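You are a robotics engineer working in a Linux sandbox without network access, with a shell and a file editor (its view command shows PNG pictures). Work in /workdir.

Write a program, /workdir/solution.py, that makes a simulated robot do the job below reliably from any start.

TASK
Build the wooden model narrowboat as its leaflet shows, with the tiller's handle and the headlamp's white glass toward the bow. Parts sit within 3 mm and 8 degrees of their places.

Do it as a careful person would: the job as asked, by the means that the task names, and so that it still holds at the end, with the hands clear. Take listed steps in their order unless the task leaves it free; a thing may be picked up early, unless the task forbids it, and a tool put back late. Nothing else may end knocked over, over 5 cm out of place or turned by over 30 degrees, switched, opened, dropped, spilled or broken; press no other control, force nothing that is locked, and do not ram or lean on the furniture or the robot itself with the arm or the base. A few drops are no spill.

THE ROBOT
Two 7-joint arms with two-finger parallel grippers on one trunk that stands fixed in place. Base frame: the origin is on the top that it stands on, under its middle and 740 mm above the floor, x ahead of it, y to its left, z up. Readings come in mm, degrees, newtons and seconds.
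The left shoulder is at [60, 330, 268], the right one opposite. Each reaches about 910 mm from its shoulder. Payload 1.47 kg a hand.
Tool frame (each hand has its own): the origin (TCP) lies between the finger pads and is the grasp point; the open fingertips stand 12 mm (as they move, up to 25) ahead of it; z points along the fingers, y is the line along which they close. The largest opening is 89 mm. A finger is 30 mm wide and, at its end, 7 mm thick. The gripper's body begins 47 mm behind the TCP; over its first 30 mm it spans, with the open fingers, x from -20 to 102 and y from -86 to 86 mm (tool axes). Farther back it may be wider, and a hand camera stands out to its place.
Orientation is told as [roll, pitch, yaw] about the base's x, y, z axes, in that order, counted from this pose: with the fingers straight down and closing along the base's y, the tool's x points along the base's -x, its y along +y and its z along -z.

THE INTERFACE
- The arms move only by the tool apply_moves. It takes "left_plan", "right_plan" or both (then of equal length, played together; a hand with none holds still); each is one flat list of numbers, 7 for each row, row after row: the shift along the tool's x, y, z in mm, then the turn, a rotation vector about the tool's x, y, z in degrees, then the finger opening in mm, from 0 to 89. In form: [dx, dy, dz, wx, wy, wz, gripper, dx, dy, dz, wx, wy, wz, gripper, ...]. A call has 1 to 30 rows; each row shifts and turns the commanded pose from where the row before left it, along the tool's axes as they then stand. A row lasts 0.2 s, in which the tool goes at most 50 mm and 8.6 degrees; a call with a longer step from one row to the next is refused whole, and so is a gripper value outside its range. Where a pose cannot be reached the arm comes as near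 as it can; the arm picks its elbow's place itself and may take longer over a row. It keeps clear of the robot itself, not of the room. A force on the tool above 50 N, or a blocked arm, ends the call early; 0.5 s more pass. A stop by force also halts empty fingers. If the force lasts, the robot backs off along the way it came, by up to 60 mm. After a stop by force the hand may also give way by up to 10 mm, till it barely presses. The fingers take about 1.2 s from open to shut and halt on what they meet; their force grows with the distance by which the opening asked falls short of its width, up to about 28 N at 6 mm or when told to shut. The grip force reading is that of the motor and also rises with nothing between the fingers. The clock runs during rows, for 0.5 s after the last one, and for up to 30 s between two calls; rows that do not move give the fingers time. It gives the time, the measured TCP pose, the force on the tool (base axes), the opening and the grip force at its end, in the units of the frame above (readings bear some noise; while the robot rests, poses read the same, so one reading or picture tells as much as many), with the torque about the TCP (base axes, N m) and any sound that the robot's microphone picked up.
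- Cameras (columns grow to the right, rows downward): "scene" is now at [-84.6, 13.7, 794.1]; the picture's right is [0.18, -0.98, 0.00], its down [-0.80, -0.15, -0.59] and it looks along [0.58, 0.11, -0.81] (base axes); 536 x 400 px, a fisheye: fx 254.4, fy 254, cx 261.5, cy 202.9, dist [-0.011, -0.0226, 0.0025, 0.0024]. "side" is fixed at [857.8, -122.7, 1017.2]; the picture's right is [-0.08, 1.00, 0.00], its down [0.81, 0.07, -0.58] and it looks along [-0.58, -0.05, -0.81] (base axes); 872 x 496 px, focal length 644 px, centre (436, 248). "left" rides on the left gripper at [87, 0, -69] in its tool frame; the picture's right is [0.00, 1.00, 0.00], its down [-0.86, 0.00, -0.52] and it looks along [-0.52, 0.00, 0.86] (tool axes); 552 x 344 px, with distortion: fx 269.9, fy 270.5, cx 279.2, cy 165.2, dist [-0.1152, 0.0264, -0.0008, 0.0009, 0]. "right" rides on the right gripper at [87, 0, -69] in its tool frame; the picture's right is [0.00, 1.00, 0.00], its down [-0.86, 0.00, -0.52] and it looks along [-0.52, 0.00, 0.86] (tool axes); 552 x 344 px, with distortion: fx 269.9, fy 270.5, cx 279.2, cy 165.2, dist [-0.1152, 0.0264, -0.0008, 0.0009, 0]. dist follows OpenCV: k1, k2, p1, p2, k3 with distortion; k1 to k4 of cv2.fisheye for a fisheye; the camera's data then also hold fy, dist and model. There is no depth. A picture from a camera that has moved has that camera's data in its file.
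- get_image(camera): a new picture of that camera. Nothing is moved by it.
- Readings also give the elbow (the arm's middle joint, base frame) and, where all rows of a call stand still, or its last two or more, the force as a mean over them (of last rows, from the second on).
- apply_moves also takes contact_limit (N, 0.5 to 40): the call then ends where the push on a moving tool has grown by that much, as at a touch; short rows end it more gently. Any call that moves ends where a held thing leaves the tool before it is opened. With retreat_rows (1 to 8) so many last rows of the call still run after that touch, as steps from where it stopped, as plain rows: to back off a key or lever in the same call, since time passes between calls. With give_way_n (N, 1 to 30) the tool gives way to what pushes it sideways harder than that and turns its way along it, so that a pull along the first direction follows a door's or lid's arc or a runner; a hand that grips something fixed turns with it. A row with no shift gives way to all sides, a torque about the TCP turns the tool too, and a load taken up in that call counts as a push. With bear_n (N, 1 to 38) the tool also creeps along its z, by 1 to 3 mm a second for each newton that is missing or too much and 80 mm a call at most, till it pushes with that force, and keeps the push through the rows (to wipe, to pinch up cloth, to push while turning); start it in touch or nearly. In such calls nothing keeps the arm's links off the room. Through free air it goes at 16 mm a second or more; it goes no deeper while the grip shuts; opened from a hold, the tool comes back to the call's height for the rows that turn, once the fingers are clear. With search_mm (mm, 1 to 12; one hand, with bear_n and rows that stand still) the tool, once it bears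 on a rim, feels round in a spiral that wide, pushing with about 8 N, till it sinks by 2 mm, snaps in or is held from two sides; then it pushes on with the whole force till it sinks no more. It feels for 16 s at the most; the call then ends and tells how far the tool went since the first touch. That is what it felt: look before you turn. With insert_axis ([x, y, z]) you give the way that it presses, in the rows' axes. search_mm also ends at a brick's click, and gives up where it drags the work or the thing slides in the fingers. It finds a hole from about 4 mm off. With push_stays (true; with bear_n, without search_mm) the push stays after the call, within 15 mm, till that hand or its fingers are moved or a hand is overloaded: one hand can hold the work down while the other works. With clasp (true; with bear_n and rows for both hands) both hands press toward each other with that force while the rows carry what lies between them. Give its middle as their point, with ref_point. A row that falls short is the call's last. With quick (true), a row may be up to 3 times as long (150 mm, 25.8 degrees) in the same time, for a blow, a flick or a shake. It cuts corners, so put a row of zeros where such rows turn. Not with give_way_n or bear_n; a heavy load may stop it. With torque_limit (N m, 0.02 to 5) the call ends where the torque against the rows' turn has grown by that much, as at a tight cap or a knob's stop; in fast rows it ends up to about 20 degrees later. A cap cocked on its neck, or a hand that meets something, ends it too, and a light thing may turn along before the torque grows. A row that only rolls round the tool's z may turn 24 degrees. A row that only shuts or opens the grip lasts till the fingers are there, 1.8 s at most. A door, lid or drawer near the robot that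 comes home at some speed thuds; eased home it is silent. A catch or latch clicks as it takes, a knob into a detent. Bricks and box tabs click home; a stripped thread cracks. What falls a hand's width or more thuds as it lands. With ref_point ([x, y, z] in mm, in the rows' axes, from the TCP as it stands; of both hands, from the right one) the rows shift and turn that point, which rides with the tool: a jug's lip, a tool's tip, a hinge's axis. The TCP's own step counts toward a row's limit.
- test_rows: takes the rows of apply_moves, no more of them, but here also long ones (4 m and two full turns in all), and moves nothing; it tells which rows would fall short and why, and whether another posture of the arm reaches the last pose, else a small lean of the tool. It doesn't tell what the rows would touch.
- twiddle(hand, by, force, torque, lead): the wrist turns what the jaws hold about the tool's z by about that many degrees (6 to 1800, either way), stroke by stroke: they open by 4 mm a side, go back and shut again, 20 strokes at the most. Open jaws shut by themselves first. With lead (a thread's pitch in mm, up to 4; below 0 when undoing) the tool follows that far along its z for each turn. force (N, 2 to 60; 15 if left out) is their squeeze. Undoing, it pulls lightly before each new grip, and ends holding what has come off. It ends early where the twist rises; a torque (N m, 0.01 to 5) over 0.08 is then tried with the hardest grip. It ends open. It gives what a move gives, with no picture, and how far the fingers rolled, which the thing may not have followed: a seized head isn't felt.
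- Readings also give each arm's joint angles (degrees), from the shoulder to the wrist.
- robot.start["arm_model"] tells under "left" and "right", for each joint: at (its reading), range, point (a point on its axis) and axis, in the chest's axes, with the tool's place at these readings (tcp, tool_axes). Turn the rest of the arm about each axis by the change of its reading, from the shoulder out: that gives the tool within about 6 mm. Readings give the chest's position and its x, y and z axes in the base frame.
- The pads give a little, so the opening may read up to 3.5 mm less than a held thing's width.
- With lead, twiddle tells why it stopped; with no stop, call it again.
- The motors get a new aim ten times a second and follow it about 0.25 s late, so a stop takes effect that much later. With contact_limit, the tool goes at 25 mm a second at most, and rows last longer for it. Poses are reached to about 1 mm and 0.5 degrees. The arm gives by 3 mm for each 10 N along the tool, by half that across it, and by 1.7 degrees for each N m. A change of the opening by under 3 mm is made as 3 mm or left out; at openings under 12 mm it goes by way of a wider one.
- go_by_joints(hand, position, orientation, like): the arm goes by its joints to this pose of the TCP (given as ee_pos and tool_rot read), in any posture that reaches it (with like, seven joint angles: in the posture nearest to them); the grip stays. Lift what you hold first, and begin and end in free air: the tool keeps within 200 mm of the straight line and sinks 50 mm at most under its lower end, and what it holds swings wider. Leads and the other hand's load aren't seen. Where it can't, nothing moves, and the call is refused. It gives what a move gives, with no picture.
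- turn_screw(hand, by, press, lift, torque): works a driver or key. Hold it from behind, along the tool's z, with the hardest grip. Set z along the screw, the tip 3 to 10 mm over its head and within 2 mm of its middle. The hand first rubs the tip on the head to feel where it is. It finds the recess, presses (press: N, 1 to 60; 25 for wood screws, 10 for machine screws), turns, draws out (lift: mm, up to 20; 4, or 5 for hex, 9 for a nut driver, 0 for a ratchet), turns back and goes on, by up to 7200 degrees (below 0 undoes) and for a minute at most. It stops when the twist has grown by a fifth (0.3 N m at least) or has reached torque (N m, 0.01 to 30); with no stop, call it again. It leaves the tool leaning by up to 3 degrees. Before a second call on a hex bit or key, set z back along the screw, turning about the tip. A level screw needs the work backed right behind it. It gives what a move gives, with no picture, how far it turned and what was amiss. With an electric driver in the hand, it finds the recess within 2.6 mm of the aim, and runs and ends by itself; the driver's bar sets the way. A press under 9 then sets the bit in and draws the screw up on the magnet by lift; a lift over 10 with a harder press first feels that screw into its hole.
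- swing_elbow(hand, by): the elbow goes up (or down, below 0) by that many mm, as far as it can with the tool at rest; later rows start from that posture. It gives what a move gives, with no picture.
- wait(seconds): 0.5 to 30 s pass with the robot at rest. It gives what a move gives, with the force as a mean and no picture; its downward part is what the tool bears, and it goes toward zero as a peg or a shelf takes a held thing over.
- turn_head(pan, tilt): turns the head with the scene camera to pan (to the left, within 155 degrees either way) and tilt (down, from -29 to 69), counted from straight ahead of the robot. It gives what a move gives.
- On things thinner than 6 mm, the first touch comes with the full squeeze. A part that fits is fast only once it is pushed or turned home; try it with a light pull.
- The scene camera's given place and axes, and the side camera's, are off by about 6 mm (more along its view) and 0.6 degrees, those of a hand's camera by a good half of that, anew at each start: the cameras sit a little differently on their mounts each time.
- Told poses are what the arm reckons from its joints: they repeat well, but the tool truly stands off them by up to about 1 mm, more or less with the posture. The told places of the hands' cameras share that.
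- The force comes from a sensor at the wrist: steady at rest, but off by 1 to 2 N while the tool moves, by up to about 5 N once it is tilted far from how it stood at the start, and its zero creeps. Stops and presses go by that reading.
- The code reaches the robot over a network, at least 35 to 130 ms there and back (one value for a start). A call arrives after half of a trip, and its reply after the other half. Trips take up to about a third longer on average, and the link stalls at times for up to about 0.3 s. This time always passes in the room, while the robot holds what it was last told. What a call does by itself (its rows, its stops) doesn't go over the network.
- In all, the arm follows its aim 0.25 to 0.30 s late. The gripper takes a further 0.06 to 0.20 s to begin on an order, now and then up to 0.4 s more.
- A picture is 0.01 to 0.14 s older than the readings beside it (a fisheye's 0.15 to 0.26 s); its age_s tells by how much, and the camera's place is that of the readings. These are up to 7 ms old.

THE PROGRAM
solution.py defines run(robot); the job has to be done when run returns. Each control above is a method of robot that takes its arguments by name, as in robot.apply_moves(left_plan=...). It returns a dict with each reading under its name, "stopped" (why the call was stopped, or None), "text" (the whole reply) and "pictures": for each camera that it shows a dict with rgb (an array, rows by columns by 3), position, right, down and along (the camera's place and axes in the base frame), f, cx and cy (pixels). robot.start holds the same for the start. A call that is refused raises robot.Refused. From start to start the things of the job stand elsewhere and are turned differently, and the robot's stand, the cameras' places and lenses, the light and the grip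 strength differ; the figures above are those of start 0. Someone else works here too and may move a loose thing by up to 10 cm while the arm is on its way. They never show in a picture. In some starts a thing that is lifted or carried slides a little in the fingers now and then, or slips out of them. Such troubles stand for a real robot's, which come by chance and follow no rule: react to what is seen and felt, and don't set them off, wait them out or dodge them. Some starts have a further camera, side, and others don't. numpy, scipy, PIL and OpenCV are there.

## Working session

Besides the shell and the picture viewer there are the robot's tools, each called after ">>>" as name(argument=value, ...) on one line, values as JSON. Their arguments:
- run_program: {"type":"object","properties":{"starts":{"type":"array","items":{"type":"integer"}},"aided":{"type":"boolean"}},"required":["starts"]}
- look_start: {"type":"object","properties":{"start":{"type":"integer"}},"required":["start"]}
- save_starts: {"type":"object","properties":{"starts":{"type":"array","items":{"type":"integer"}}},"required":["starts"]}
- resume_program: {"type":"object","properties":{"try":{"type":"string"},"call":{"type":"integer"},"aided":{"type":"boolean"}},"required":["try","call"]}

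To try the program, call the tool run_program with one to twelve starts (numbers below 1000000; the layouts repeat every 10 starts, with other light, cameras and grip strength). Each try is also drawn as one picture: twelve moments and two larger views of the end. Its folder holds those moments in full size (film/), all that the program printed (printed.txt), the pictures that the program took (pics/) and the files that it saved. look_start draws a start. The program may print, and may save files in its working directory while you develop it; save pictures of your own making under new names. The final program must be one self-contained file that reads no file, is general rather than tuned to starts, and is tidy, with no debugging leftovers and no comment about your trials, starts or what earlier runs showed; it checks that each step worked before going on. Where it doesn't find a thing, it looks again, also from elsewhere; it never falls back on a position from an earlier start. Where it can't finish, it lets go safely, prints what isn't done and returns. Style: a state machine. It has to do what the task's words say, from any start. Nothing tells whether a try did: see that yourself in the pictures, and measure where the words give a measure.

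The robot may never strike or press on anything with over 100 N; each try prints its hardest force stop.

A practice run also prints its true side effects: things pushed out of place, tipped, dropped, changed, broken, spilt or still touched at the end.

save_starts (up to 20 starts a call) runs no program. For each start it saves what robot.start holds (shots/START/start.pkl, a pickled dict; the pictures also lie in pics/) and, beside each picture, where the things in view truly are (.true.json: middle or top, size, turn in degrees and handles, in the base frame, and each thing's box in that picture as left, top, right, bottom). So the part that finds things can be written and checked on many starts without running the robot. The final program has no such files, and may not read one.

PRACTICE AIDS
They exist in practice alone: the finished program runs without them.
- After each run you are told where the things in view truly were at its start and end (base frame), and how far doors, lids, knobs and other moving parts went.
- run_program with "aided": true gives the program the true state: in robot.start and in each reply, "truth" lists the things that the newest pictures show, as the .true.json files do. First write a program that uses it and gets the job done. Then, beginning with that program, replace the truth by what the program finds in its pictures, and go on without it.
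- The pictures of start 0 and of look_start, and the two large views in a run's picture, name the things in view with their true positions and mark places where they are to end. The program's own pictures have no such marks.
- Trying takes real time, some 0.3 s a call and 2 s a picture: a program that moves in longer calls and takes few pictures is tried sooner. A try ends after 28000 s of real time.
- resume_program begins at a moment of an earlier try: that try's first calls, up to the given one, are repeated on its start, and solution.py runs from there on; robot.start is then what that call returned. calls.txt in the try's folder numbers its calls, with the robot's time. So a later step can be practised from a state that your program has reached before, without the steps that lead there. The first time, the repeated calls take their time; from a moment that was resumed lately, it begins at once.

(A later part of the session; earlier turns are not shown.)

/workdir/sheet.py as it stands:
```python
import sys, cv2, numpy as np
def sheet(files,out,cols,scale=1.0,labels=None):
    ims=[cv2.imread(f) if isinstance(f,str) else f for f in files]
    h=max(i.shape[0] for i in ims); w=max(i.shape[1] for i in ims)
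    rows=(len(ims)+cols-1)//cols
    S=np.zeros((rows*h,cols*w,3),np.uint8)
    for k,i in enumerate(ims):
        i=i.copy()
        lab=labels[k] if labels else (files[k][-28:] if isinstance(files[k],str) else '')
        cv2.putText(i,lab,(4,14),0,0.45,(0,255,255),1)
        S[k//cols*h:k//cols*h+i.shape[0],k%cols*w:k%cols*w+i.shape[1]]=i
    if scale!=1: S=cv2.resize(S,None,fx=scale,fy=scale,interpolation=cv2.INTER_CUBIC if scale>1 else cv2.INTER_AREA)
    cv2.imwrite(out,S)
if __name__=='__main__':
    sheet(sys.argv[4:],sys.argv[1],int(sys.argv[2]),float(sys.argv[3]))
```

View /workdir/v/a.png

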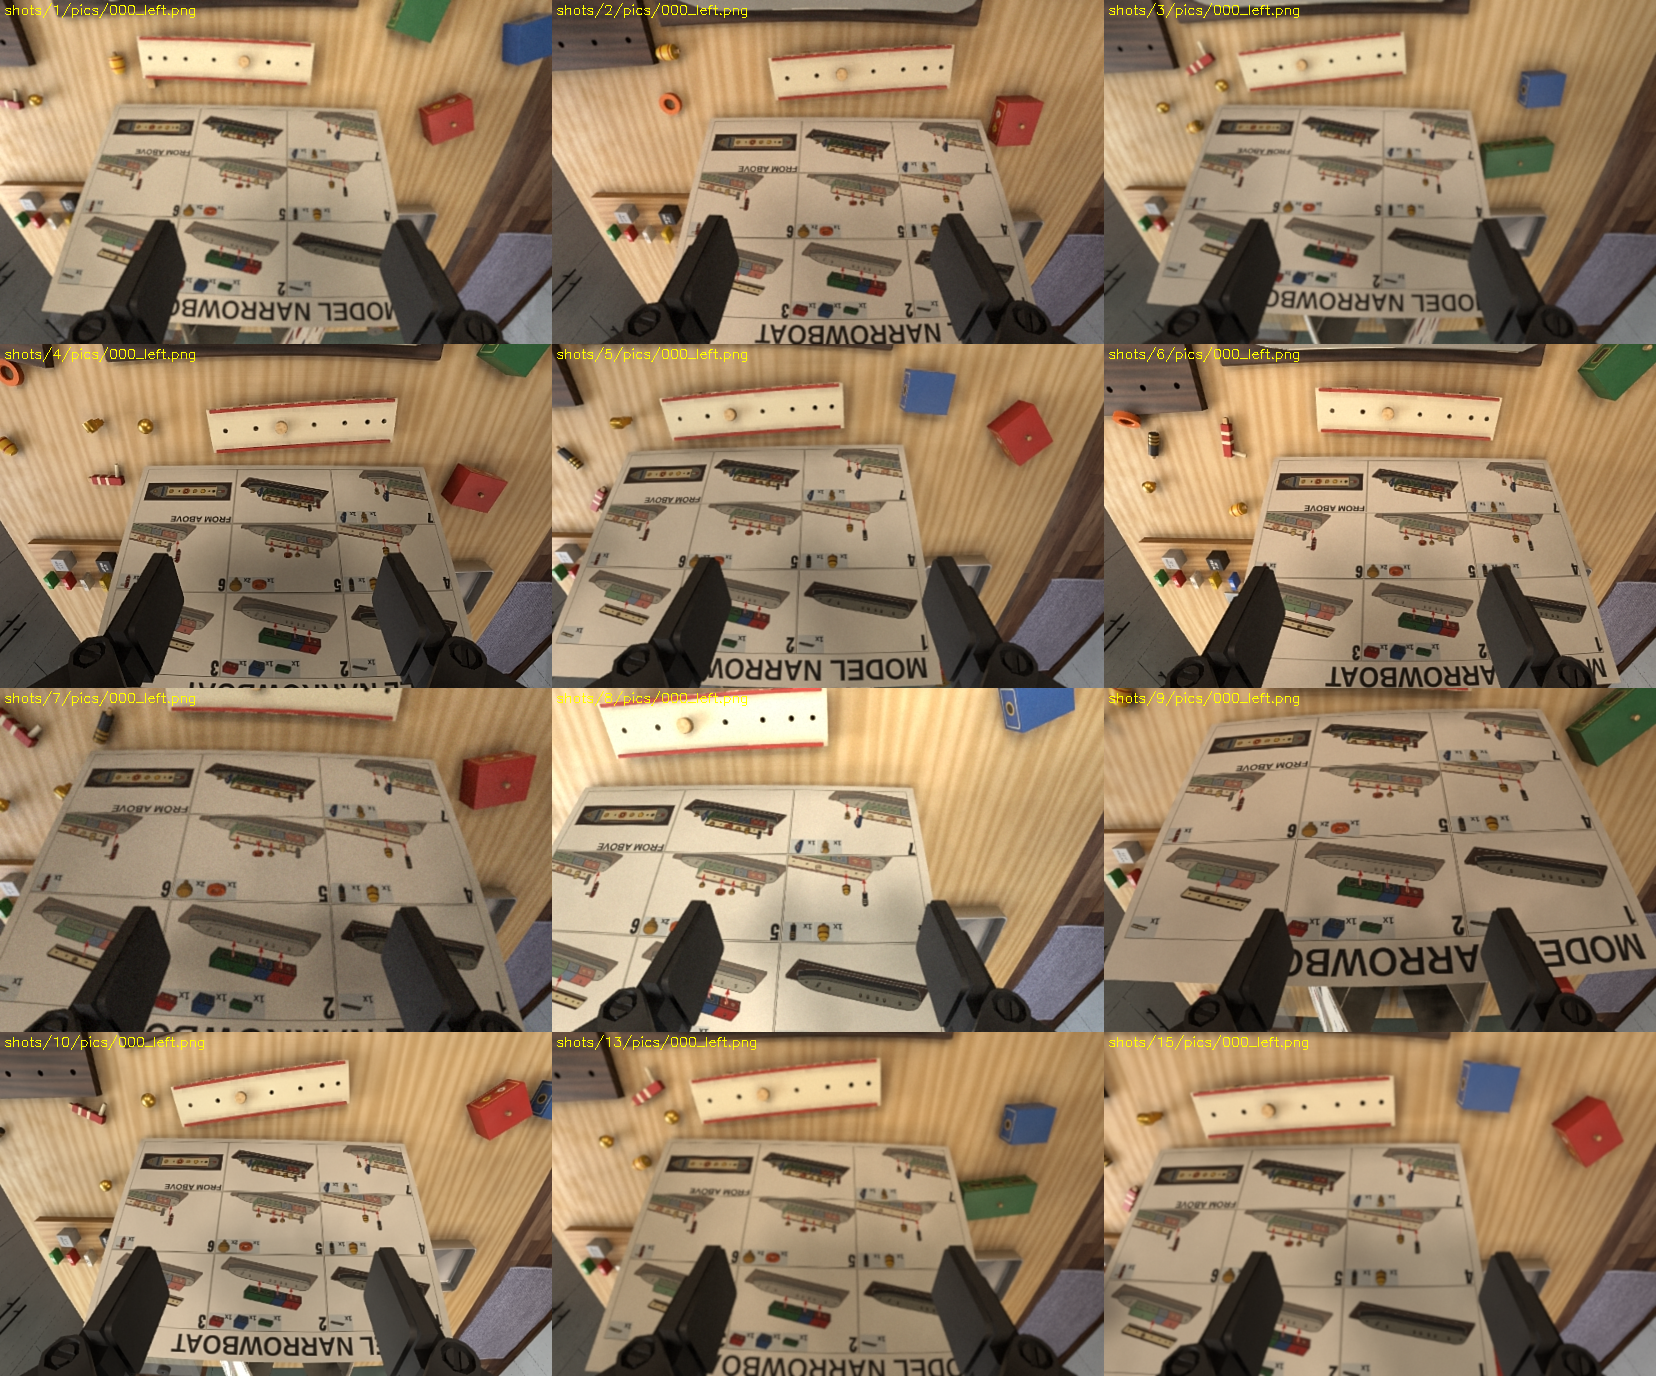

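View /workdir/runs/002_start1/pics/000_side.png

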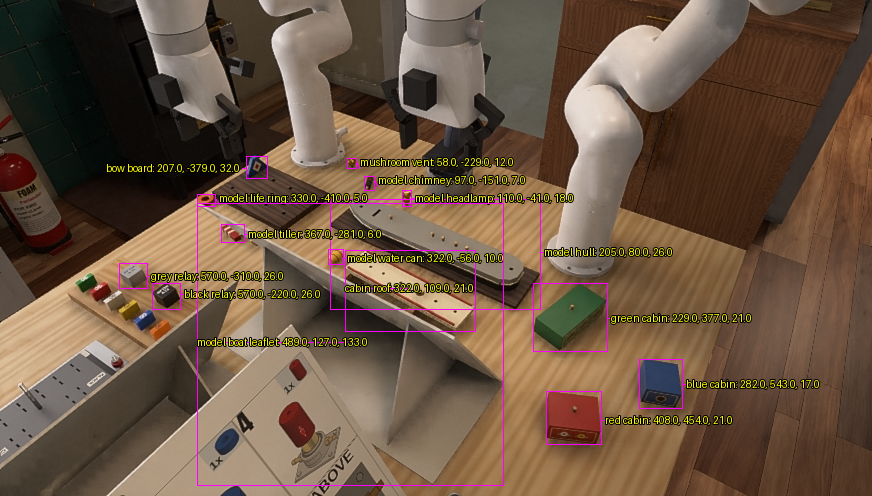

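```bash
cd /workdir; mkdir -p dev; cat > dev/lib0.py <<'E'
import time, json, pickle
import numpy as np, cv2
from scipy.spatial.transform import Rotation as Rot
R0=np.diag([-1.,1,-1])
def rpy2R(r): return Rot.from_euler('xyz',r,degrees=True).as_matrix()@R0
def R2rpy(R): return Rot.from_matrix(R@R0).as_euler('xyz',degrees=True)
def tool(yaw,tilt=0):
    # tilt>0: camera side up
    return Rot.from_euler('z',yaw,degrees=True).as_matrix()@Rot.from_euler('y',tilt,degrees=True).as_matrix()@R0
class B:
    def __init__(s,robot):
        s.r=robot; s.last=robot.start; s.g={'left':89,'right':89}; s.n=0
    def pose(s,h): return np.array(s.last[h+'_ee_pos']),rpy2R(s.last[h+'_tool_rot'])
    def move(s,h,p,R=None,g=None,step=45,**kw):
        p0,Ra=s.pose(h); R=Ra if R is None else R
        if g is not None: s.g[h]=g
        p=np.array(p,float)
        w=Rot.from_matrix(Ra.T@R).as_rotvec(degrees=True)
        n=int(max(1,np.ceil(np.linalg.norm(p-p0)/step),np.ceil(np.linalg.norm(w)/8)))
        rows=[];Rc=Ra
        for i in range(n):
            rows.append(list(Rc.T@(p-p0)/n)+list(w/n)+[s.g[h]]); Rc=Rc@Rot.from_rotvec(w/n,degrees=True).as_matrix()
        for i in range(0,n,30):
            t=time.time()
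            s.last=s.r.apply_moves(**{h+'_plan':[float(x) for r in rows[i:i+30] for x in r]},**kw)
        print('move',h,p,'->',s.last[h+'_ee_pos'],s.last[h+'_tool_rot'],s.last['stopped'],s.last[h+'_joint angles'],s.last[h+'_contact_force'],list(s.last.get('pictures',{})),round(time.time()-t,1))
        return s.last
    def joints(s,h,p,R,**kw):
        try:
            s.last=s.r.go_by_joints(hand=h,position=[float(x) for x in p],orientation=[float(x) for x in R2rpy(R)],**kw)
        except s.r.Refused as e:
            print('REFUSED',e); return
        print('joints',h,p,'->',s.last[h+'_ee_pos'],s.last[h+'_tool_rot'],s.last['stopped'],s.last[h+'_joint angles'])
    def pic(s,c,name):
        t=time.time()
        r=s.r.get_image(camera=c)
        pickle.dump(r,open(name+'.pkl','wb'))
        cv2.imwrite(name+'.png',r['pictures'][c]['rgb'][:,:,::-1])
        return r
E
cat > dev/t1.py <<'E'
def run(robot):
    b=B(robot)
    print(robot.start.get('truth'))
    r=b.move('left',[330,-22,330]); print(r['text']); print(r.keys())
    # leaflet close-ups
    k=0
    for (x,z) in [(455,215),(420,130)]:
        for y in [70,-63,-196]:
            b.move('left',[x-20,y,z+20],tool(0,0))
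            r=b.pic('left',f'leaf{k}'); k+=1
    print(r['text'],r.keys())
    b.move('left',[250,80,200]); b.pic('left','hull0')
    b.move('left',[250,-70,200]); b.pic('left','hull1')
    b.move('left',[250,80,130]); b.pic('left','hull2')
    b.move('left',[230,-20,130]); b.pic('left','hull3')
    b.move('left',[260,-200,130]); b.pic('left','hull4')
    b.move('left',[340,-80,100]); b.pic('left','roof')
    b.move('left',[340,300,150]); b.pic('left','cab')
    b.move('right',[350,-346,200]); 
    b.move('right',[360,-346,50]); b.pic('right','tiller')
    b.move('right',[400,-538,100]); 
    b.move('right',[400,-538,50]); b.pic('right','chim')
    b.move('right',[350,-241,100]); 
    b.move('right',[350,-241,55]); b.pic('right','vent')
    b.move('right',[280,-450,150]); b.pic('right','board')
    b.pic('scene','scene')
E
cat dev/lib0.py dev/t1.py > solution.py
```

```text
(no output)
```

>>> run_program(starts=[0], aided=true)

```text
start 0: the program ran to its end; ended at 43 s after 39 calls; force stops 0; side effects: none; picture: runs/003_start0/film.png
truly, at the start (base frame, mm): model hull middle [210.0, -70.0, 26.0], turned -77.0 degrees; red cabin middle [381.0, 282.0, 21.0], turned 128.0 degrees; blue cabin middle [366.0, 375.0, 17.0], turned -8.0 degrees; green cabin middle [193.0, 228.0, 21.0], turned 97.0 degrees; cabin roof middle [368.0, -77.0, 21.0], turned -82.0 degrees; model chimney middle [424.0, -538.0, 7.0], turned 30.0 degrees; model water can middle [137.0, -500.0, 10.0], turned 63.0 degrees; mushroom vent middle [375.0, -241.0, 12.0], turned -156.0 degrees; mushroom vent middle [515.0, -353.0, 12.0], turned 147.0 degrees; model life ring middle [177.0, -457.0, 5.0], turned 163.0 degrees; model tiller middle [381.0, -346.0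, 6.0], turned 152.0 degrees; bow board middle [257.0, -500.0, 32.0], turned -91.0 degrees; model headlamp middle [171.0, -315.0, 18.0], turned -96.0 degrees; model boat leaflet middle [535.0, -63.0, 133.0], turned -91.0 degrees; roof rest middle [368.0, -77.0, 6.0], turned -82.0 degrees; black relay middle [620.0, -370.0, 26.0], turned 0.0 degrees
truly, at the end (base frame, mm): model hull middle [210.0, -70.0, 26.0], turned -77.0 degrees; red cabin middle [381.0, 282.0, 21.0], turned 128.0 degrees; blue cabin middle [366.0, 375.0, 17.0], turned -8.0 degrees; green cabin middle [193.0, 228.0, 21.0], turned 97.0 degrees; cabin roof middle [368.0, -77.0, 21.0], turned -82.0 degrees; model chimney middle [424.0, -538.0, 7.0], turned 30.0 degrees; model water can middle [137.0, -500.0, 10.0], turned 63.0 degrees; mushroom vent middle [375.0, -241.0, 12.0], turned -156.0 degrees; mushroom vent middle [515.0, -353.0, 12.0], turned 147.0 degrees; model life ring middle [177.0, -457.0, 5.0], turned 163.0 degrees; model tiller middle [381.0, -346.0, 6.0], turned 152.0 degrees; bow board middle [257.0, -500.0, 32.0], turned -91.0 degrees; model headlamp middle [171.0, -315.0, 18.0], turned -96.0 degrees; peg board middle [294.0, -423.0, 8.0], turned -91.0 degrees; grey relay middle [620.0, -460.0, 26.0], turned 0.0 degrees; black relay middle [620.0, -370.0, 26.0], turned 0.0 degrees
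0, 0.1] None [19.1, -1.9, 18.3, 132.8, 0.9, 49.0, -143.1] [-0.2, -0.2, 0.1] [] 0.8
move left [400. -63. 150.] -> [400.0, -63.2, 149.6] [0.4, 0.2, 0.0] None [30.6, 15.4, 20.0, 111.9, -6.6, 54.2, -126.1] [0.1, 0.5, -0.1] [] 0.5
move left [ 400. -196.  150.] -> [399.2, -195.0, 151.6] [-0.1, -0.1, 0.0] None [41.9, 35.6, 20.7, 82.3, -13.3, 64.3, -115.3] [0.1, -0.1, 0.7] [] 0.6
taken dict_keys(['stopped', 'text', 'taken', 'truth', 'pictures'])
move left [250.  80. 200.] -> [250.4, 80.4, 198.3] [-0.2, -0.2, 0.0] None [34.4, -30.8, 16.8, 149.3, 9.8, 60.5, -135.9] [0.1, -0.2, 0.3] [] 0.7
move left [250. -70. 200.] -> [250.1, -70.3, 200.8] [0.1, 0.0, 0.0] None [35.7, -3.7, 28.5, 125.2, 2.0, 58.1, -117.0] [-0.2, 0.2, 0.0] [] 0.6
move left [250.  80. 130.] -> [250.4, 79.6, 127.8] [-0.1, -0.1, 0.0] None [34.7, -23.0, 18.7, 156.2, 10.0, 46.0, -135.0] [0.0, 0.0, 0.6] [] 0.6
move left [230. -20. 130.] -> [229.4, -20.8, 131.1] [-0.1, -0.1, 0.0] None [36.5, -8.0, 27.7, 142.0, 5.1, 45.1, -119.7] [0.0, -0.2, 0.5] [] 0.5
move left [ 260. -200.  130.] -> [260.5, -198.7, 129.8] [-0.1, -0.1, 0.0] None [44.7, 26.5, 28.4, 101.9, -15.0, 55.2, -100.8] [-0.1, 0.0, 0.3] [] 0.9
move left [340. -80. 100.] -> [339.8, -80.4, 100.1] [-0.2, -0.1, -0.1] None [29.5, 16.5, 27.2, 120.9, -10.6, 44.6, -116.8] [0.1, 0.4, 0.1] [] 0.6
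move left [340. 300. 150.] -> [340.0, 299.6, 149.6] [-0.2, -0.1, 0.0] None [9.8, -32.7, -3.8, 160.1, -2.3, 52.5, -172.0] [0.0, -0.2, 0.4] [] 0.8
move right [ 350. -346.  200.] -> [350.1, -346.1, 200.2] [0.0, 0.1, -0.1] None [-45.1, -43.7, 36.9, 151.3, 26.4, 68.5, 153.1] [-0.1, -0.4, 0.1] [] 0.9
move right [ 360. -346.   50.] -> [359.8, -346.1, 50.4] [0.2, 0.3, -0.1] None [-53.7, -16.7, 56.3, 161.8, 28.0, 31.0, 157.0] [-0.1, 0.2, 0.3] [] 0.8
move right [ 400. -538.  100.] -> [400.2, -537.7, 100.5] [0.1, 0.0, -0.1] None [-74.3, -2.0, 43.0, 141.9, 2.2, 39.6, 147.0] [0.0, 0.2, 0.2] [] 0.7
move right [ 400. -538.   50.] -> [400.2, -538.4, 50.3] [0.1, 0.0, -0.1] None [-72.8, 8.2, 40.3, 143.4, -10.3, 30.8, 156.2] [0.2, 0.2, 0.0] [] 0.5
move right [ 350. -241.  100.] -> [350.3, -241.5, 99.7] [-0.1, 0.0, -0.1] None [-36.8, -33.6, 57.6, 158.1, 38.5, 48.5, 168.2] [0.2, 0.2, 0.1] [] 0.7
move right [ 350. -241.   55.] -> [350.0, -240.1, 55.1] [0.1, 0.2, -0.1] None [-46.0, -25.9, 70.7, 159.7, 42.7, 37.7, 166.6] [-0.1, -0.1, 0.2] [] 0.3
move right [ 280. -450.  150.] -> [278.9, -450.5, 149.8] [0.4, -0.1, 0.0] None [-55.4, -45.3, 26.8, 164.2, 22.2, 59.9, 132.7] [-0.1, 0.3, 0.0] [] 0.6
```

```bash
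cd /workdir; ls runs/003_start0 runs/003_start0/pics | head -80; head -c 4500 runs/003_start0/printed.txt | tail -c 2500; cd runs/003_start0; python3 - <<'E'
import sys; sys.path.insert(0,'/workdir')
from sheet import *
import glob
fs=[glob.glob(f'**/leaf{k}.png',recursive=True)[0] for k in range(6)]
sheet([cv2.imread(f)[::-1,::-1] for f in fs],'/workdir/v/a.png',3,1.2)
E
```

```text
runs/003_start0:
board.pkl
board.png
cab.pkl
cab.png
calls.txt
chim.pkl
chim.png
film
film.png
hull0.pkl
hull0.png
hull1.pkl
hull1.png
hull2.pkl
hull2.png
hull3.pkl
hull3.png
hull4.pkl
hull4.png
leaf0.pkl
leaf0.png
leaf1.pkl
leaf1.png
leaf2.pkl
leaf2.png
leaf3.pkl
leaf3.png
leaf4.pkl
leaf4.png
leaf5.pkl
leaf5.png
pics
printed.txt
roof.pkl
roof.png
scene.pkl
scene.png
solution.py
tiller.pkl
tiller.png
vent.pkl
vent.png

runs/003_start0/pics:
000_left.json
000_left.png
000_right.json
000_right.png
000_scene.json
000_scene.png
000_side.json
000_side.png
003_left.json
003_left.png
006_left.json
006_left.png
008_left.json
008_left.png
010_left.json
010_left.png
013_left.json
013_left.png
015_left.json
015_left.png
017_left.json
017_left.png
020_left.json
020_left.png
022_left.json
022_left.png
024_left.json
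024_left.png
027_left.json
027_left.png
029_left.json
029_left.png
031_left.json
031_left.png
035_right.json
0], 'size': [162.0, 60.0, 12.0], 'yaw': -82.0, 'tilt': 0, 'foot_top_z': [0.0, 12.0]}, {'name': 'black relay', 'centre': [620.0, -370.0, 26.0], 'size': [28.0, 28.0, 37.0], 'yaw': 0.0, 'tilt': 0, 'foot_top_z': [7.0, 44.0]}]
move left [330. -22. 330.] -> [329.5, -21.5, 330.2] [-0.1, -0.2, 0.0] None [28.5, -7.9, 22.3, 108.1, 2.9, 79.0, -129.9] [-0.1, 0.0, 0.0] [] 0.6
time: 1.5
left_ee_pos: [329.5, -21.5, 330.2]
left_tool_rot: [-0.1, -0.2, 0.0]
left_contact_force: [-0.1, 0.0, 0.0]
left_moment: [0.02, -0.01, -0.01]
left_opening: 88.8
left_grasp_force: 0.0
left_joint angles: [28.5, -7.9, 22.3, 108.1, 2.9, 79.0, -129.9]
left_elbow: [57.0, 309.1, 565.1]
right_ee_pos: [185.6, -710.4, 339.1]
right_tool_rot: [0.1, 0.0, -0.1]
right_contact_force: [0.0, 0.1, 0.0]
right_moment: [-0.01, 0.0, 0.0]
right_opening: 88.8
right_grasp_force: 0.1
right_joint angles: [-68.0, -15.1, -3.2, 114.3, -0.8, 80.8, 109.2]
right_elbow: [48.0, -307.0, 565.0]
left joints allow a turn about the tool's z of: [40.0, -310.0]
chest position: [0.1, 0.0, 268.0]
chest axes: [[1.0, 0.0, 0.0], [0.0, 1.0, 0.0], [0.0, 0.0, 1.0]]
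head pan, tilt: [10.3, 54.0]
dict_keys(['stopped', 'text', 'time', 'left_ee_pos', 'left_tool_rot', 'left_contact_force', 'left_moment', 'left_opening', 'left_grasp_force', 'left_joint angles', 'left_elbow', 'right_ee_pos', 'right_tool_rot', 'right_contact_force', 'right_moment', 'right_opening', 'right_grasp_force', 'right_joint angles', 'right_elbow', "left joints allow a turn about the tool's z of", 'chest position', 'chest axes', 'head pan, tilt', 'truth', 'pictures'])
move left [435.  70. 235.] -> [435.7, 69.6, 235.0] [0.0, 0.3, -0.1] None [21.2, -2.4, 13.2, 118.4, 0.8, 64.2, -146.1] [0.1, -0.1, 0.6] [] 0.5
move left [435. -63. 235.] -> [436.1, -61.6, 235.4] [0.2, -0.2, 0.0] None [29.2, 14.4, 19.3, 98.4, -5.4, 68.0, -130.1] [0.0, 0.1, 0.1] [] 0.6
move left [ 435. -196.  235.] -> [434.2, -196.7, 234.9] [-0.2, -0.1, 0.1] None [42.2, 38.4, 20.6, 63.8, -12.8, 79.8, -119.0] [0.1, -0.1, 0.0] [] 0.5
move left [400.  70. 150.] -> [399.9, 68.7, 150.0] [-0.1, 0.0, 0.1] None [19.1, -1.9, 18.3, 132.8, 0.9, 49.0, -143.1] [-0.2, -0.2, 0.1] [] 0.8
move left [400. -63. 150.] -> [400.0, -63.2, 149.6] [0.4, 0.2, 0.0] None [30.6, 15.4, 20.0, 111.9, -6.6, 54.2, -126.1] [0.1, 0.5, -0.1] [] 0.5
move left [ 400. -196.  150.] -> [399.2, -195.0, 151.6] [-0.1, -0.1, 0.0] None [41.9, 35.6, 20.7, 82.3, -13.3, 64.3, -115.3] [0.1, -0.1, 0.7] [] 0.6
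taken dict_keys(['stopped', 'text', 'taken', 'truth', 'pi
```

View /workdir/v/a.png

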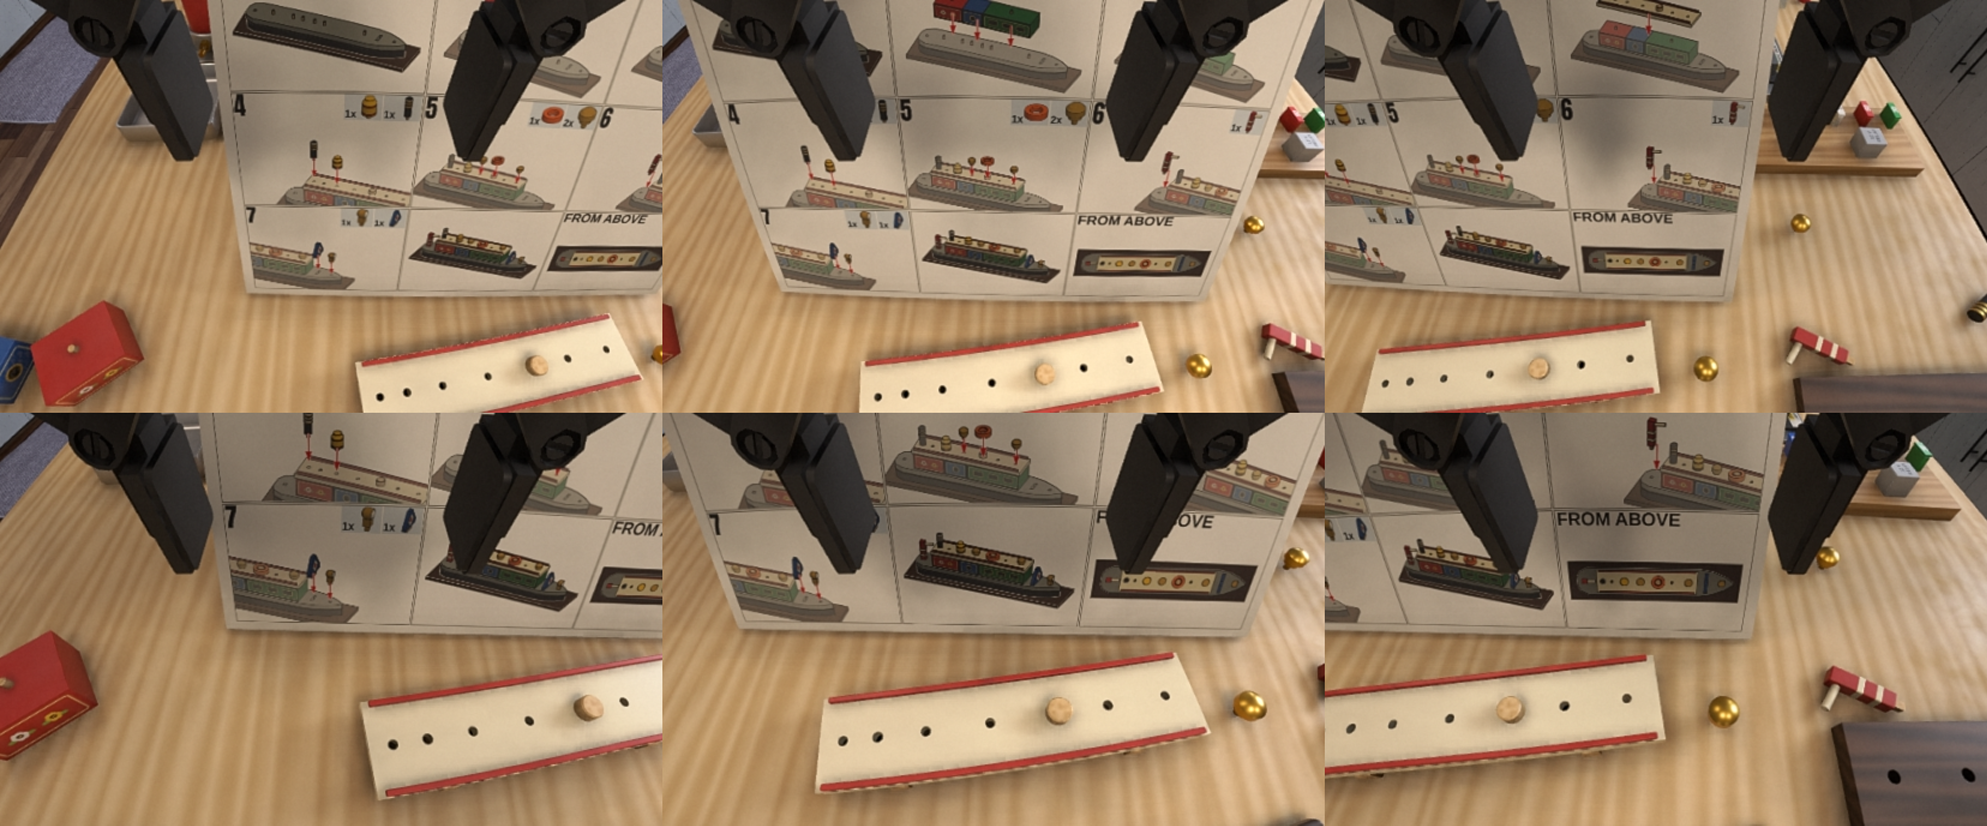

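```bash
cd /workdir/runs/003_start0; python3 - <<'E'
import sys; sys.path.insert(0,'/workdir')
from sheet import *
sheet([cv2.imread(f+'.png')[::-1,::-1] for f in 'hull0 hull1 hull2 hull3 hull4 cab tiller chim vent'.split()],'/workdir/v/a.png',3,1.2)
E
```

```text
(no output)
```

View /workdir/v/a.png

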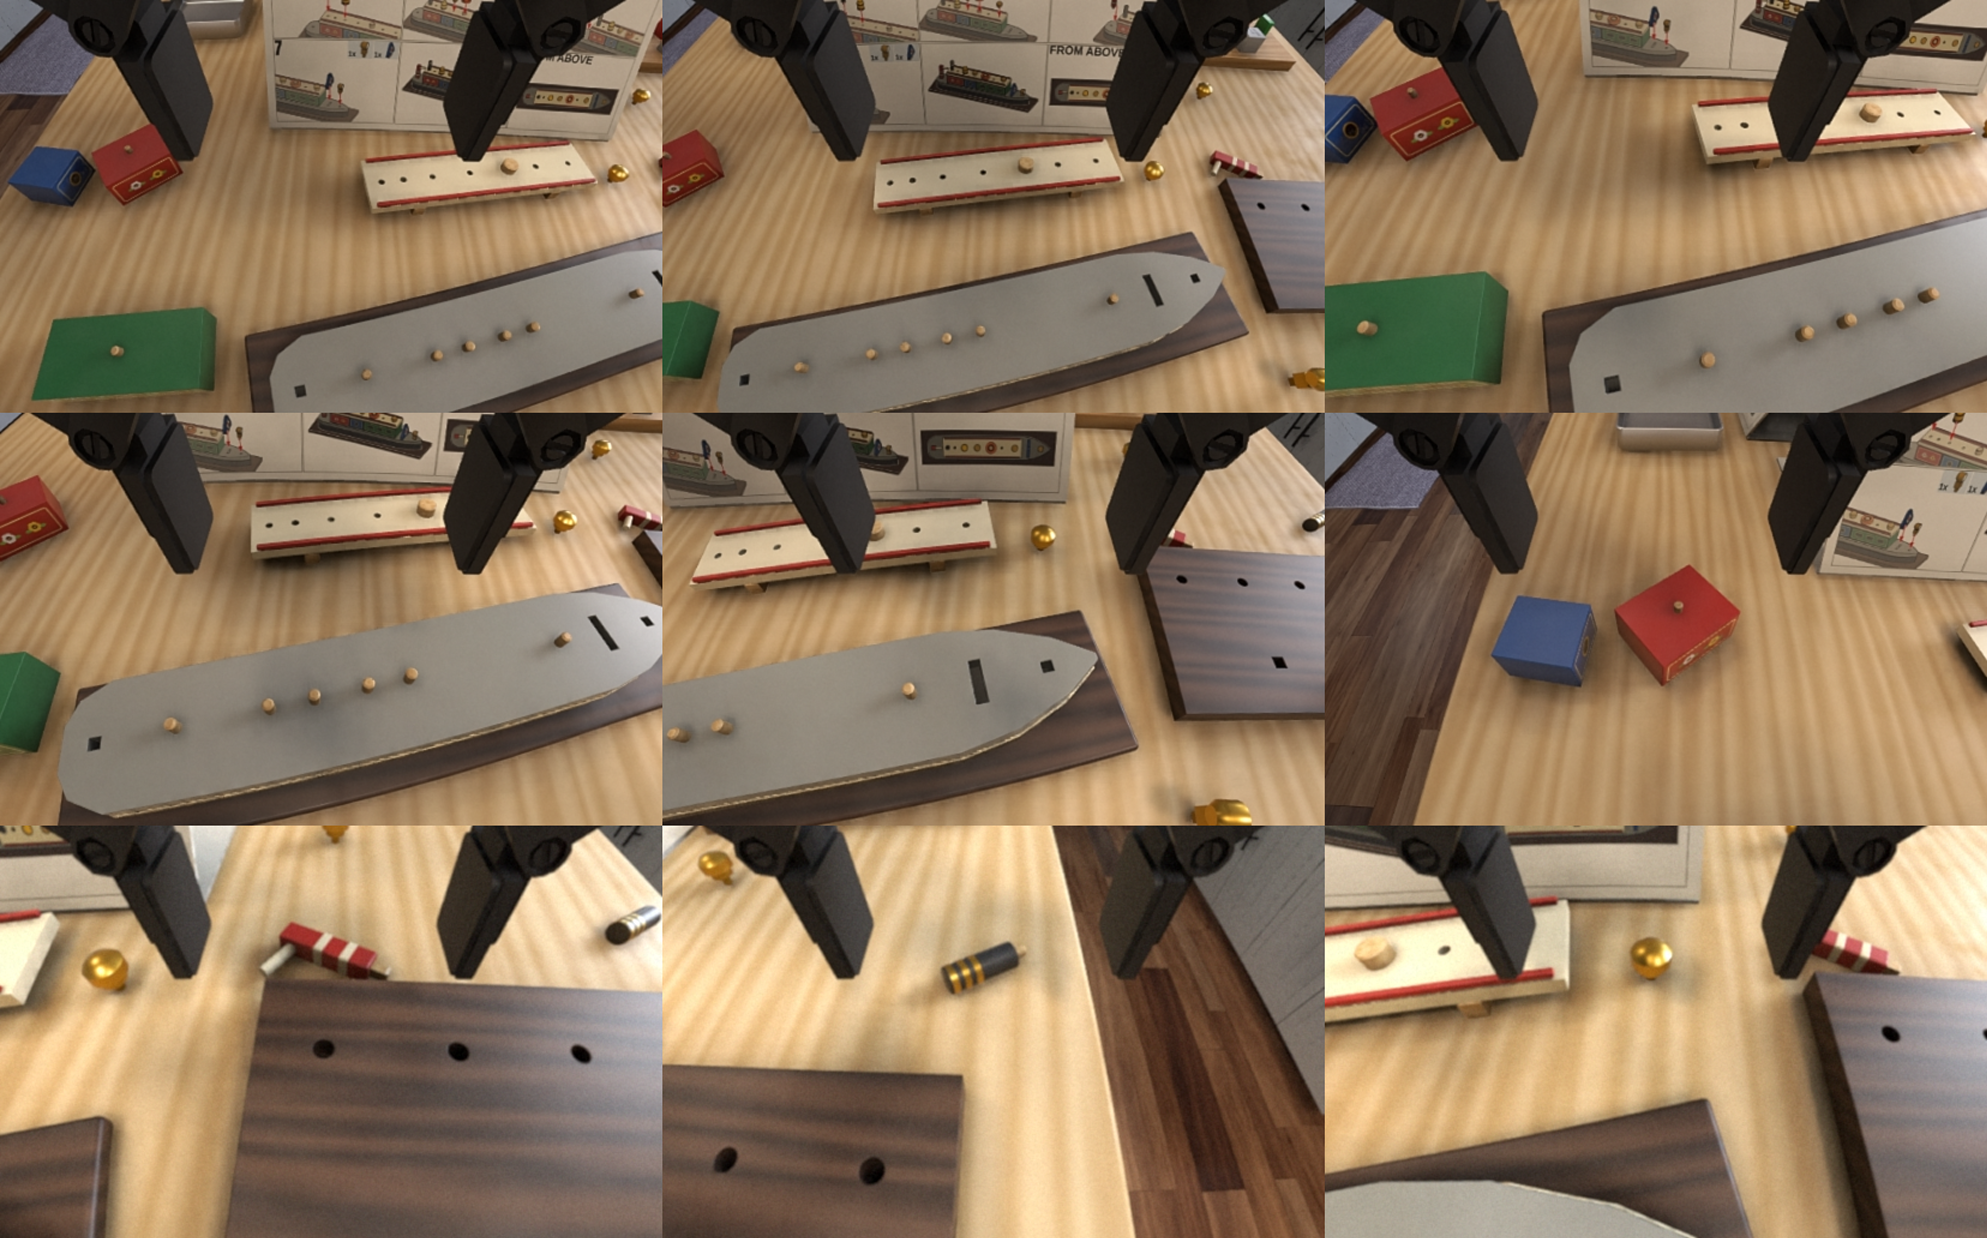

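```bash
cd /workdir; cat >> dev/lib0.py <<'E'
CAMP=np.array([87.,0,-69]); CAMA=np.array([-0.5193,0,0.8546])
def viewpose(target,dist,yaw,tilt,down=0):
    R=tool(yaw,tilt)
    a=Rot.from_euler('y',-down,degrees=True).apply(CAMA)
    return np.array(target)-R@(a*dist+CAMP),R
E
cat > dev/t2.py <<'E'
def run(robot):
    b=B(robot)
    b.move('left',[300,0,200])
    def z(d,n=1):
        r=robot.apply_moves(left_plan=([*d,0,0,0,89])*n); b.last=r; print(d,r['time'],r['left_ee_pos'],r['left_tool_rot'])
    z([0,0,0]);z([0,0,0]);
    for i in range(4): z([0.3,0,0])
    for i in range(4): z([0,-0.5,0])
    for i in range(4): z([0,0,0.5])
    z([20,0,0]);z([0,0,0]);z([-20,0,0]);z([0,0,0]);z([0,45,0],3);z([0,0,0]);z([0,-45,0],3);z([0,0,0])
    r=robot.test_rows(left_plan=[0,0,0,0,0,90,89,0,0,0,0,0,-90,89,0,-600,0,0,0,0,89]); print(r)
    r=robot.test_rows(left_plan=[0,0,0,0,0,-170,89,0,0,0,0,0,-100,89]); print(r)
    r=robot.test_rows(left_plan=[200,100,150,0,0,0,89]); print(r)
    k=0
    for tgt,d,yaw,tilt in [((190,20,44),230,0,0),((190,20,44),200,0,25),((190,20,44),200,45,20),((190,20,44),200,90,20),((190,20,44),170,90,-10),((190,20,44),170,135,0),((190,20,44),170,180,0),
                           ((240,-200,44),170,180,0),((240,-200,44),170,135,25),((240,-200,44),170,90,25),((240,-200,44),170,45,0),((240,-200,44),170,0,25),((240,-200,44),170,0,-25),
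                           ((368,-77,20),220,0,25),((368,-77,20),200,0,-10),((368,-77,20),220,45,10),((368,-77,20),220,80,20),((300,-77,20),300,80,20),((300,-77,20),300,0,20)]:
        p,R=viewpose(tgt,d,yaw,tilt,-10); b.move('left',p,R); robot.wait(seconds=0.5); b.pic('left',f'L{k}'); k+=1
    for tgt,d,yaw,tilt in [((381,282,20),150,0,0),((381,282,20),150,45,-20),((381,282,20),150,90,20),((193,228,20),170,90,20),((193,228,20),170,150,-10)]:
        p,R=viewpose(tgt,d,yaw,tilt,-5); b.move('left',p,R); robot.wait(seconds=0.5); b.pic('left',f'L{k}'); k+=1
    b.move('left',[300,300,250],tool(90))
    b.move('left',[300,300,250],tool(0))
    b.move('left',[400,-20,250],tool(0))
    for y in (70,-63,-196):
        for x,zz,t in ((450,200,-20),(420,110,-20)):
            b.move('left',[x,y,zz],tool(0,t)); b.pic('left',f'L{k}'); k+=1
    b.move('left',[300,350,250],tool(0))
    k=0
    b.move('right',[300,-450,200])
    for tgt,d,yaw,tilt in [((240,-200,44),200,0,0),((240,-200,44),170,-45,20),((240,-200,44),170,-90,20),((240,-200,44),170,-135,0),((368,-77,20),220,-80,20),((368,-77,20),220,0,10),((368,-77,20),220,10,-20),
                           ((375,-241,12),140,0,-10),((375,-241,12),140,-60,-25),((381,-346,6),140,-60,20),((381,-346,6),140,-120,0),((381,-346,6),140,0,25),((424,-538,7),140,0,25),((424,-538,7),140,-60,0),
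                           ((257,-500,32),150,-90,-15),((257,-500,32),150,-130,-15),((171,-315,18),150,-170,-10),((171,-315,18),150,-140,-10),((150,-480,10),150,-160,10),((150,-480,10),150,-200,10)]:
        p,R=viewpose(tgt,d,yaw,tilt,-5); b.move('right',p,R); robot.wait(seconds=0.5); b.pic('right',f'R{k}'); k+=1
E
cat dev/lib0.py dev/t2.py > solution.py
```

```text
(no output)
```

>>> run_program(starts=[0], aided=true)

```text
start 0: the program ran to its end; ended at 170 s after 175 calls; force stops 0; side effects: none; picture: runs/004_start0/film.png
truly, at the start (base frame, mm): model hull middle [210.0, -70.0, 26.0], turned -77.0 degrees; red cabin middle [381.0, 282.0, 21.0], turned 128.0 degrees; blue cabin middle [366.0, 375.0, 17.0], turned -8.0 degrees; green cabin middle [193.0, 228.0, 21.0], turned 97.0 degrees; cabin roof middle [368.0, -77.0, 21.0], turned -82.0 degrees; model chimney middle [424.0, -538.0, 7.0], turned 30.0 degrees; model water can middle [137.0, -500.0, 10.0], turned 63.0 degrees; mushroom vent middle [375.0, -241.0, 12.0], turned -156.0 degrees; mushroom vent middle [515.0, -353.0, 12.0], turned 147.0 degrees; model life ring middle [177.0, -457.0, 5.0], turned 163.0 degrees; model tiller middle [381.0, -346.0, 6.0], turned 152.0 degrees; bow board middle [257.0, -500.0, 32.0], turned -91.0 degrees; model headlamp middle [171.0, -315.0, 18.0], turned -96.0 degrees; model boat leaflet middle [535.0, -63.0, 133.0], turned -91.0 degrees; roof rest middle [368.0, -77.0, 6.0], turned -82.0 degrees; black relay middle [620.0, -370.0, 26.0], turned 0.0 degrees
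truly, at the end (base frame, mm): model hull middle [210.0, -70.0, 26.0], turned -77.0 degrees; red cabin middle [381.0, 282.0, 21.0], turned 128.0 degrees; blue cabin middle [366.0, 375.0, 17.0], turned -8.0 degrees; green cabin middle [193.0, 228.0, 21.0], turned 97.0 degrees; cabin roof middle [368.0, -77.0, 21.0], turned -82.0 degrees; model chimney middle [424.0, -538.0, 7.0], turned 30.0 degrees; model water can middle [137.0, -500.0, 10.0], turned 63.0 degrees; mushroom vent middle [375.0, -241.0, 12.0], turned -156.0 degrees; mushroom vent middle [515.0, -353.0, 12.0], turned 147.0 degrees; model life ring middle [177.0, -457.0, 5.0], turned 163.0 degrees; model tiller middle [381.0, -346.0, 6.0], turned 152.0 degrees; bow board middle [257.0, -500.0, 32.0], turned -91.0 degrees; model headlamp middle [171.0, -315.0, 18.0], turned -96.0 degrees; roof rest middle [368.0, -77.0, 6.0], turned -82.0 degrees; peg board middle [294.0, -423.0, 8.0], turned -91.0 degrees; model boat leaflet middle [535.0, -63.0, 133.0], turned -91.0 degrees
175.2] [0.8, 0.1, 0.1] [] 0.3
move right [315.15363993 -86.31823911 136.95356746] -> [315.9, -85.9, 137.8] [0.0, -19.8, 9.8] None [-27.0, -90.8, 73.2, 155.2, 79.5, 78.3, 167.0] [-0.3, -0.1, 0.1] [] 0.7
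move right [ 389.80699015 -241.           72.00797815] -> [390.3, -241.7, 71.2] [0.4, -10.1, 0.0] None [-58.5, -60.1, 82.6, 155.9, 77.2, 57.7, 144.6] [-0.1, -0.1, 0.3] [] 0.7
move right [ 374.38562329 -239.93586833   73.79558693] -> [383.8, -240.7, 72.6] [-2.1, -16.0, -22.8] None [-51.6, -69.8, 85.6, 157.4, 77.2, 56.9, 175.4] [-0.3, 0.5, 0.0] [] 0.5
move right [ 402.41360935 -383.08945936   50.56493843] -> [383.8, -240.6, 72.6] [-2.1, -15.9, -22.7] None [-51.6, -69.7, 85.6, 157.4, 77.2, 56.9, 175.3] [-0.3, 0.3, 0.1] [] 0.3
move right [ 368.49884263 -367.65263972   62.52511527] -> [383.8, -240.6, 72.6] [-2.1, -15.9, -22.7] None [-51.6, -69.7, 85.6, 157.4, 77.2, 56.9, 175.3] [-0.4, 0.4, 0.1] [] 0.3
move right [ 427.54833851 -346.           46.66271733] -> [383.8, -240.6, 72.6] [-2.1, -15.9, -22.7] None [-51.6, -69.7, 85.6, 157.4, 77.2, 56.9, 175.3] [-0.3, 0.3, 0.3] [] 0.3
move right [ 470.54833851 -538.           47.66271733] -> [383.8, -240.6, 72.6] [-2.1, -15.9, -22.7] None [-51.6, -69.7, 85.6, 157.4, 77.2, 56.9, 175.3] [-0.3, 0.4, 0.3] [] 0.4
move right [ 436.50115737 -559.65263972   63.52511527] -> [383.8, -240.6, 72.6] [-2.1, -15.9, -22.7] None [-51.6, -69.7, 85.6, 157.4, 77.2, 56.9, 175.3] [-0.3, 0.2, 0.1] [] 0.3
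move right [ 257.         -502.92250118  100.58455597] -> [383.8, -240.6, 72.6] [-2.1, -16.0, -22.7] None [-51.6, -69.7, 85.6, 157.4, 77.2, 56.9, 175.3] [-0.2, 0.4, 0.1] [] 0.3
move right [ 255.12145245 -502.23876579  100.58455597] -> [383.8, -240.6, 72.6] [-2.1, -16.0, -22.7] None [-51.6, -69.7, 85.6, 157.4, 77.2, 56.9, 175.3] [-0.2, 0.3, 0.1] [] 0.4
move right [ 162.24612454 -316.54354443   86.06885827] -> [381.1, -242.1, 73.0] [-1.7, -16.0, -25.0] None [-52.4, -85.9, 85.4, 157.3, 83.7, 71.9, 175.5] [-0.2, 0.2, 0.7] [] 0.4
move right [ 164.19069368 -320.71368642   86.06885827] -> [381.0, -242.0, 73.0] [-1.7, -15.9, -25.0] None [-52.5, -85.8, 85.3, 157.3, 83.7, 71.9, 175.4] [0.0, 0.3, 0.6] [] 0.3
move right [ 120.27397844 -490.81938703   70.92361478] -> [380.7, -241.9, 72.8] [-1.7, -16.0, -25.0] None [-52.7, -89.4, 85.3, 157.3, 85.1, 75.2, 175.2] [-0.1, 0.1, 0.6] [] 0.4
move right [ 120.27397844 -469.18061297   70.92361478] -> [380.3, -241.9, 72.8] [-1.7, -15.9, -25.0] None [-52.7, -89.3, 85.3, 157.3, 85.1, 75.2, 175.2] [-0.3, 0.1, 0.6] [] 0.4
```

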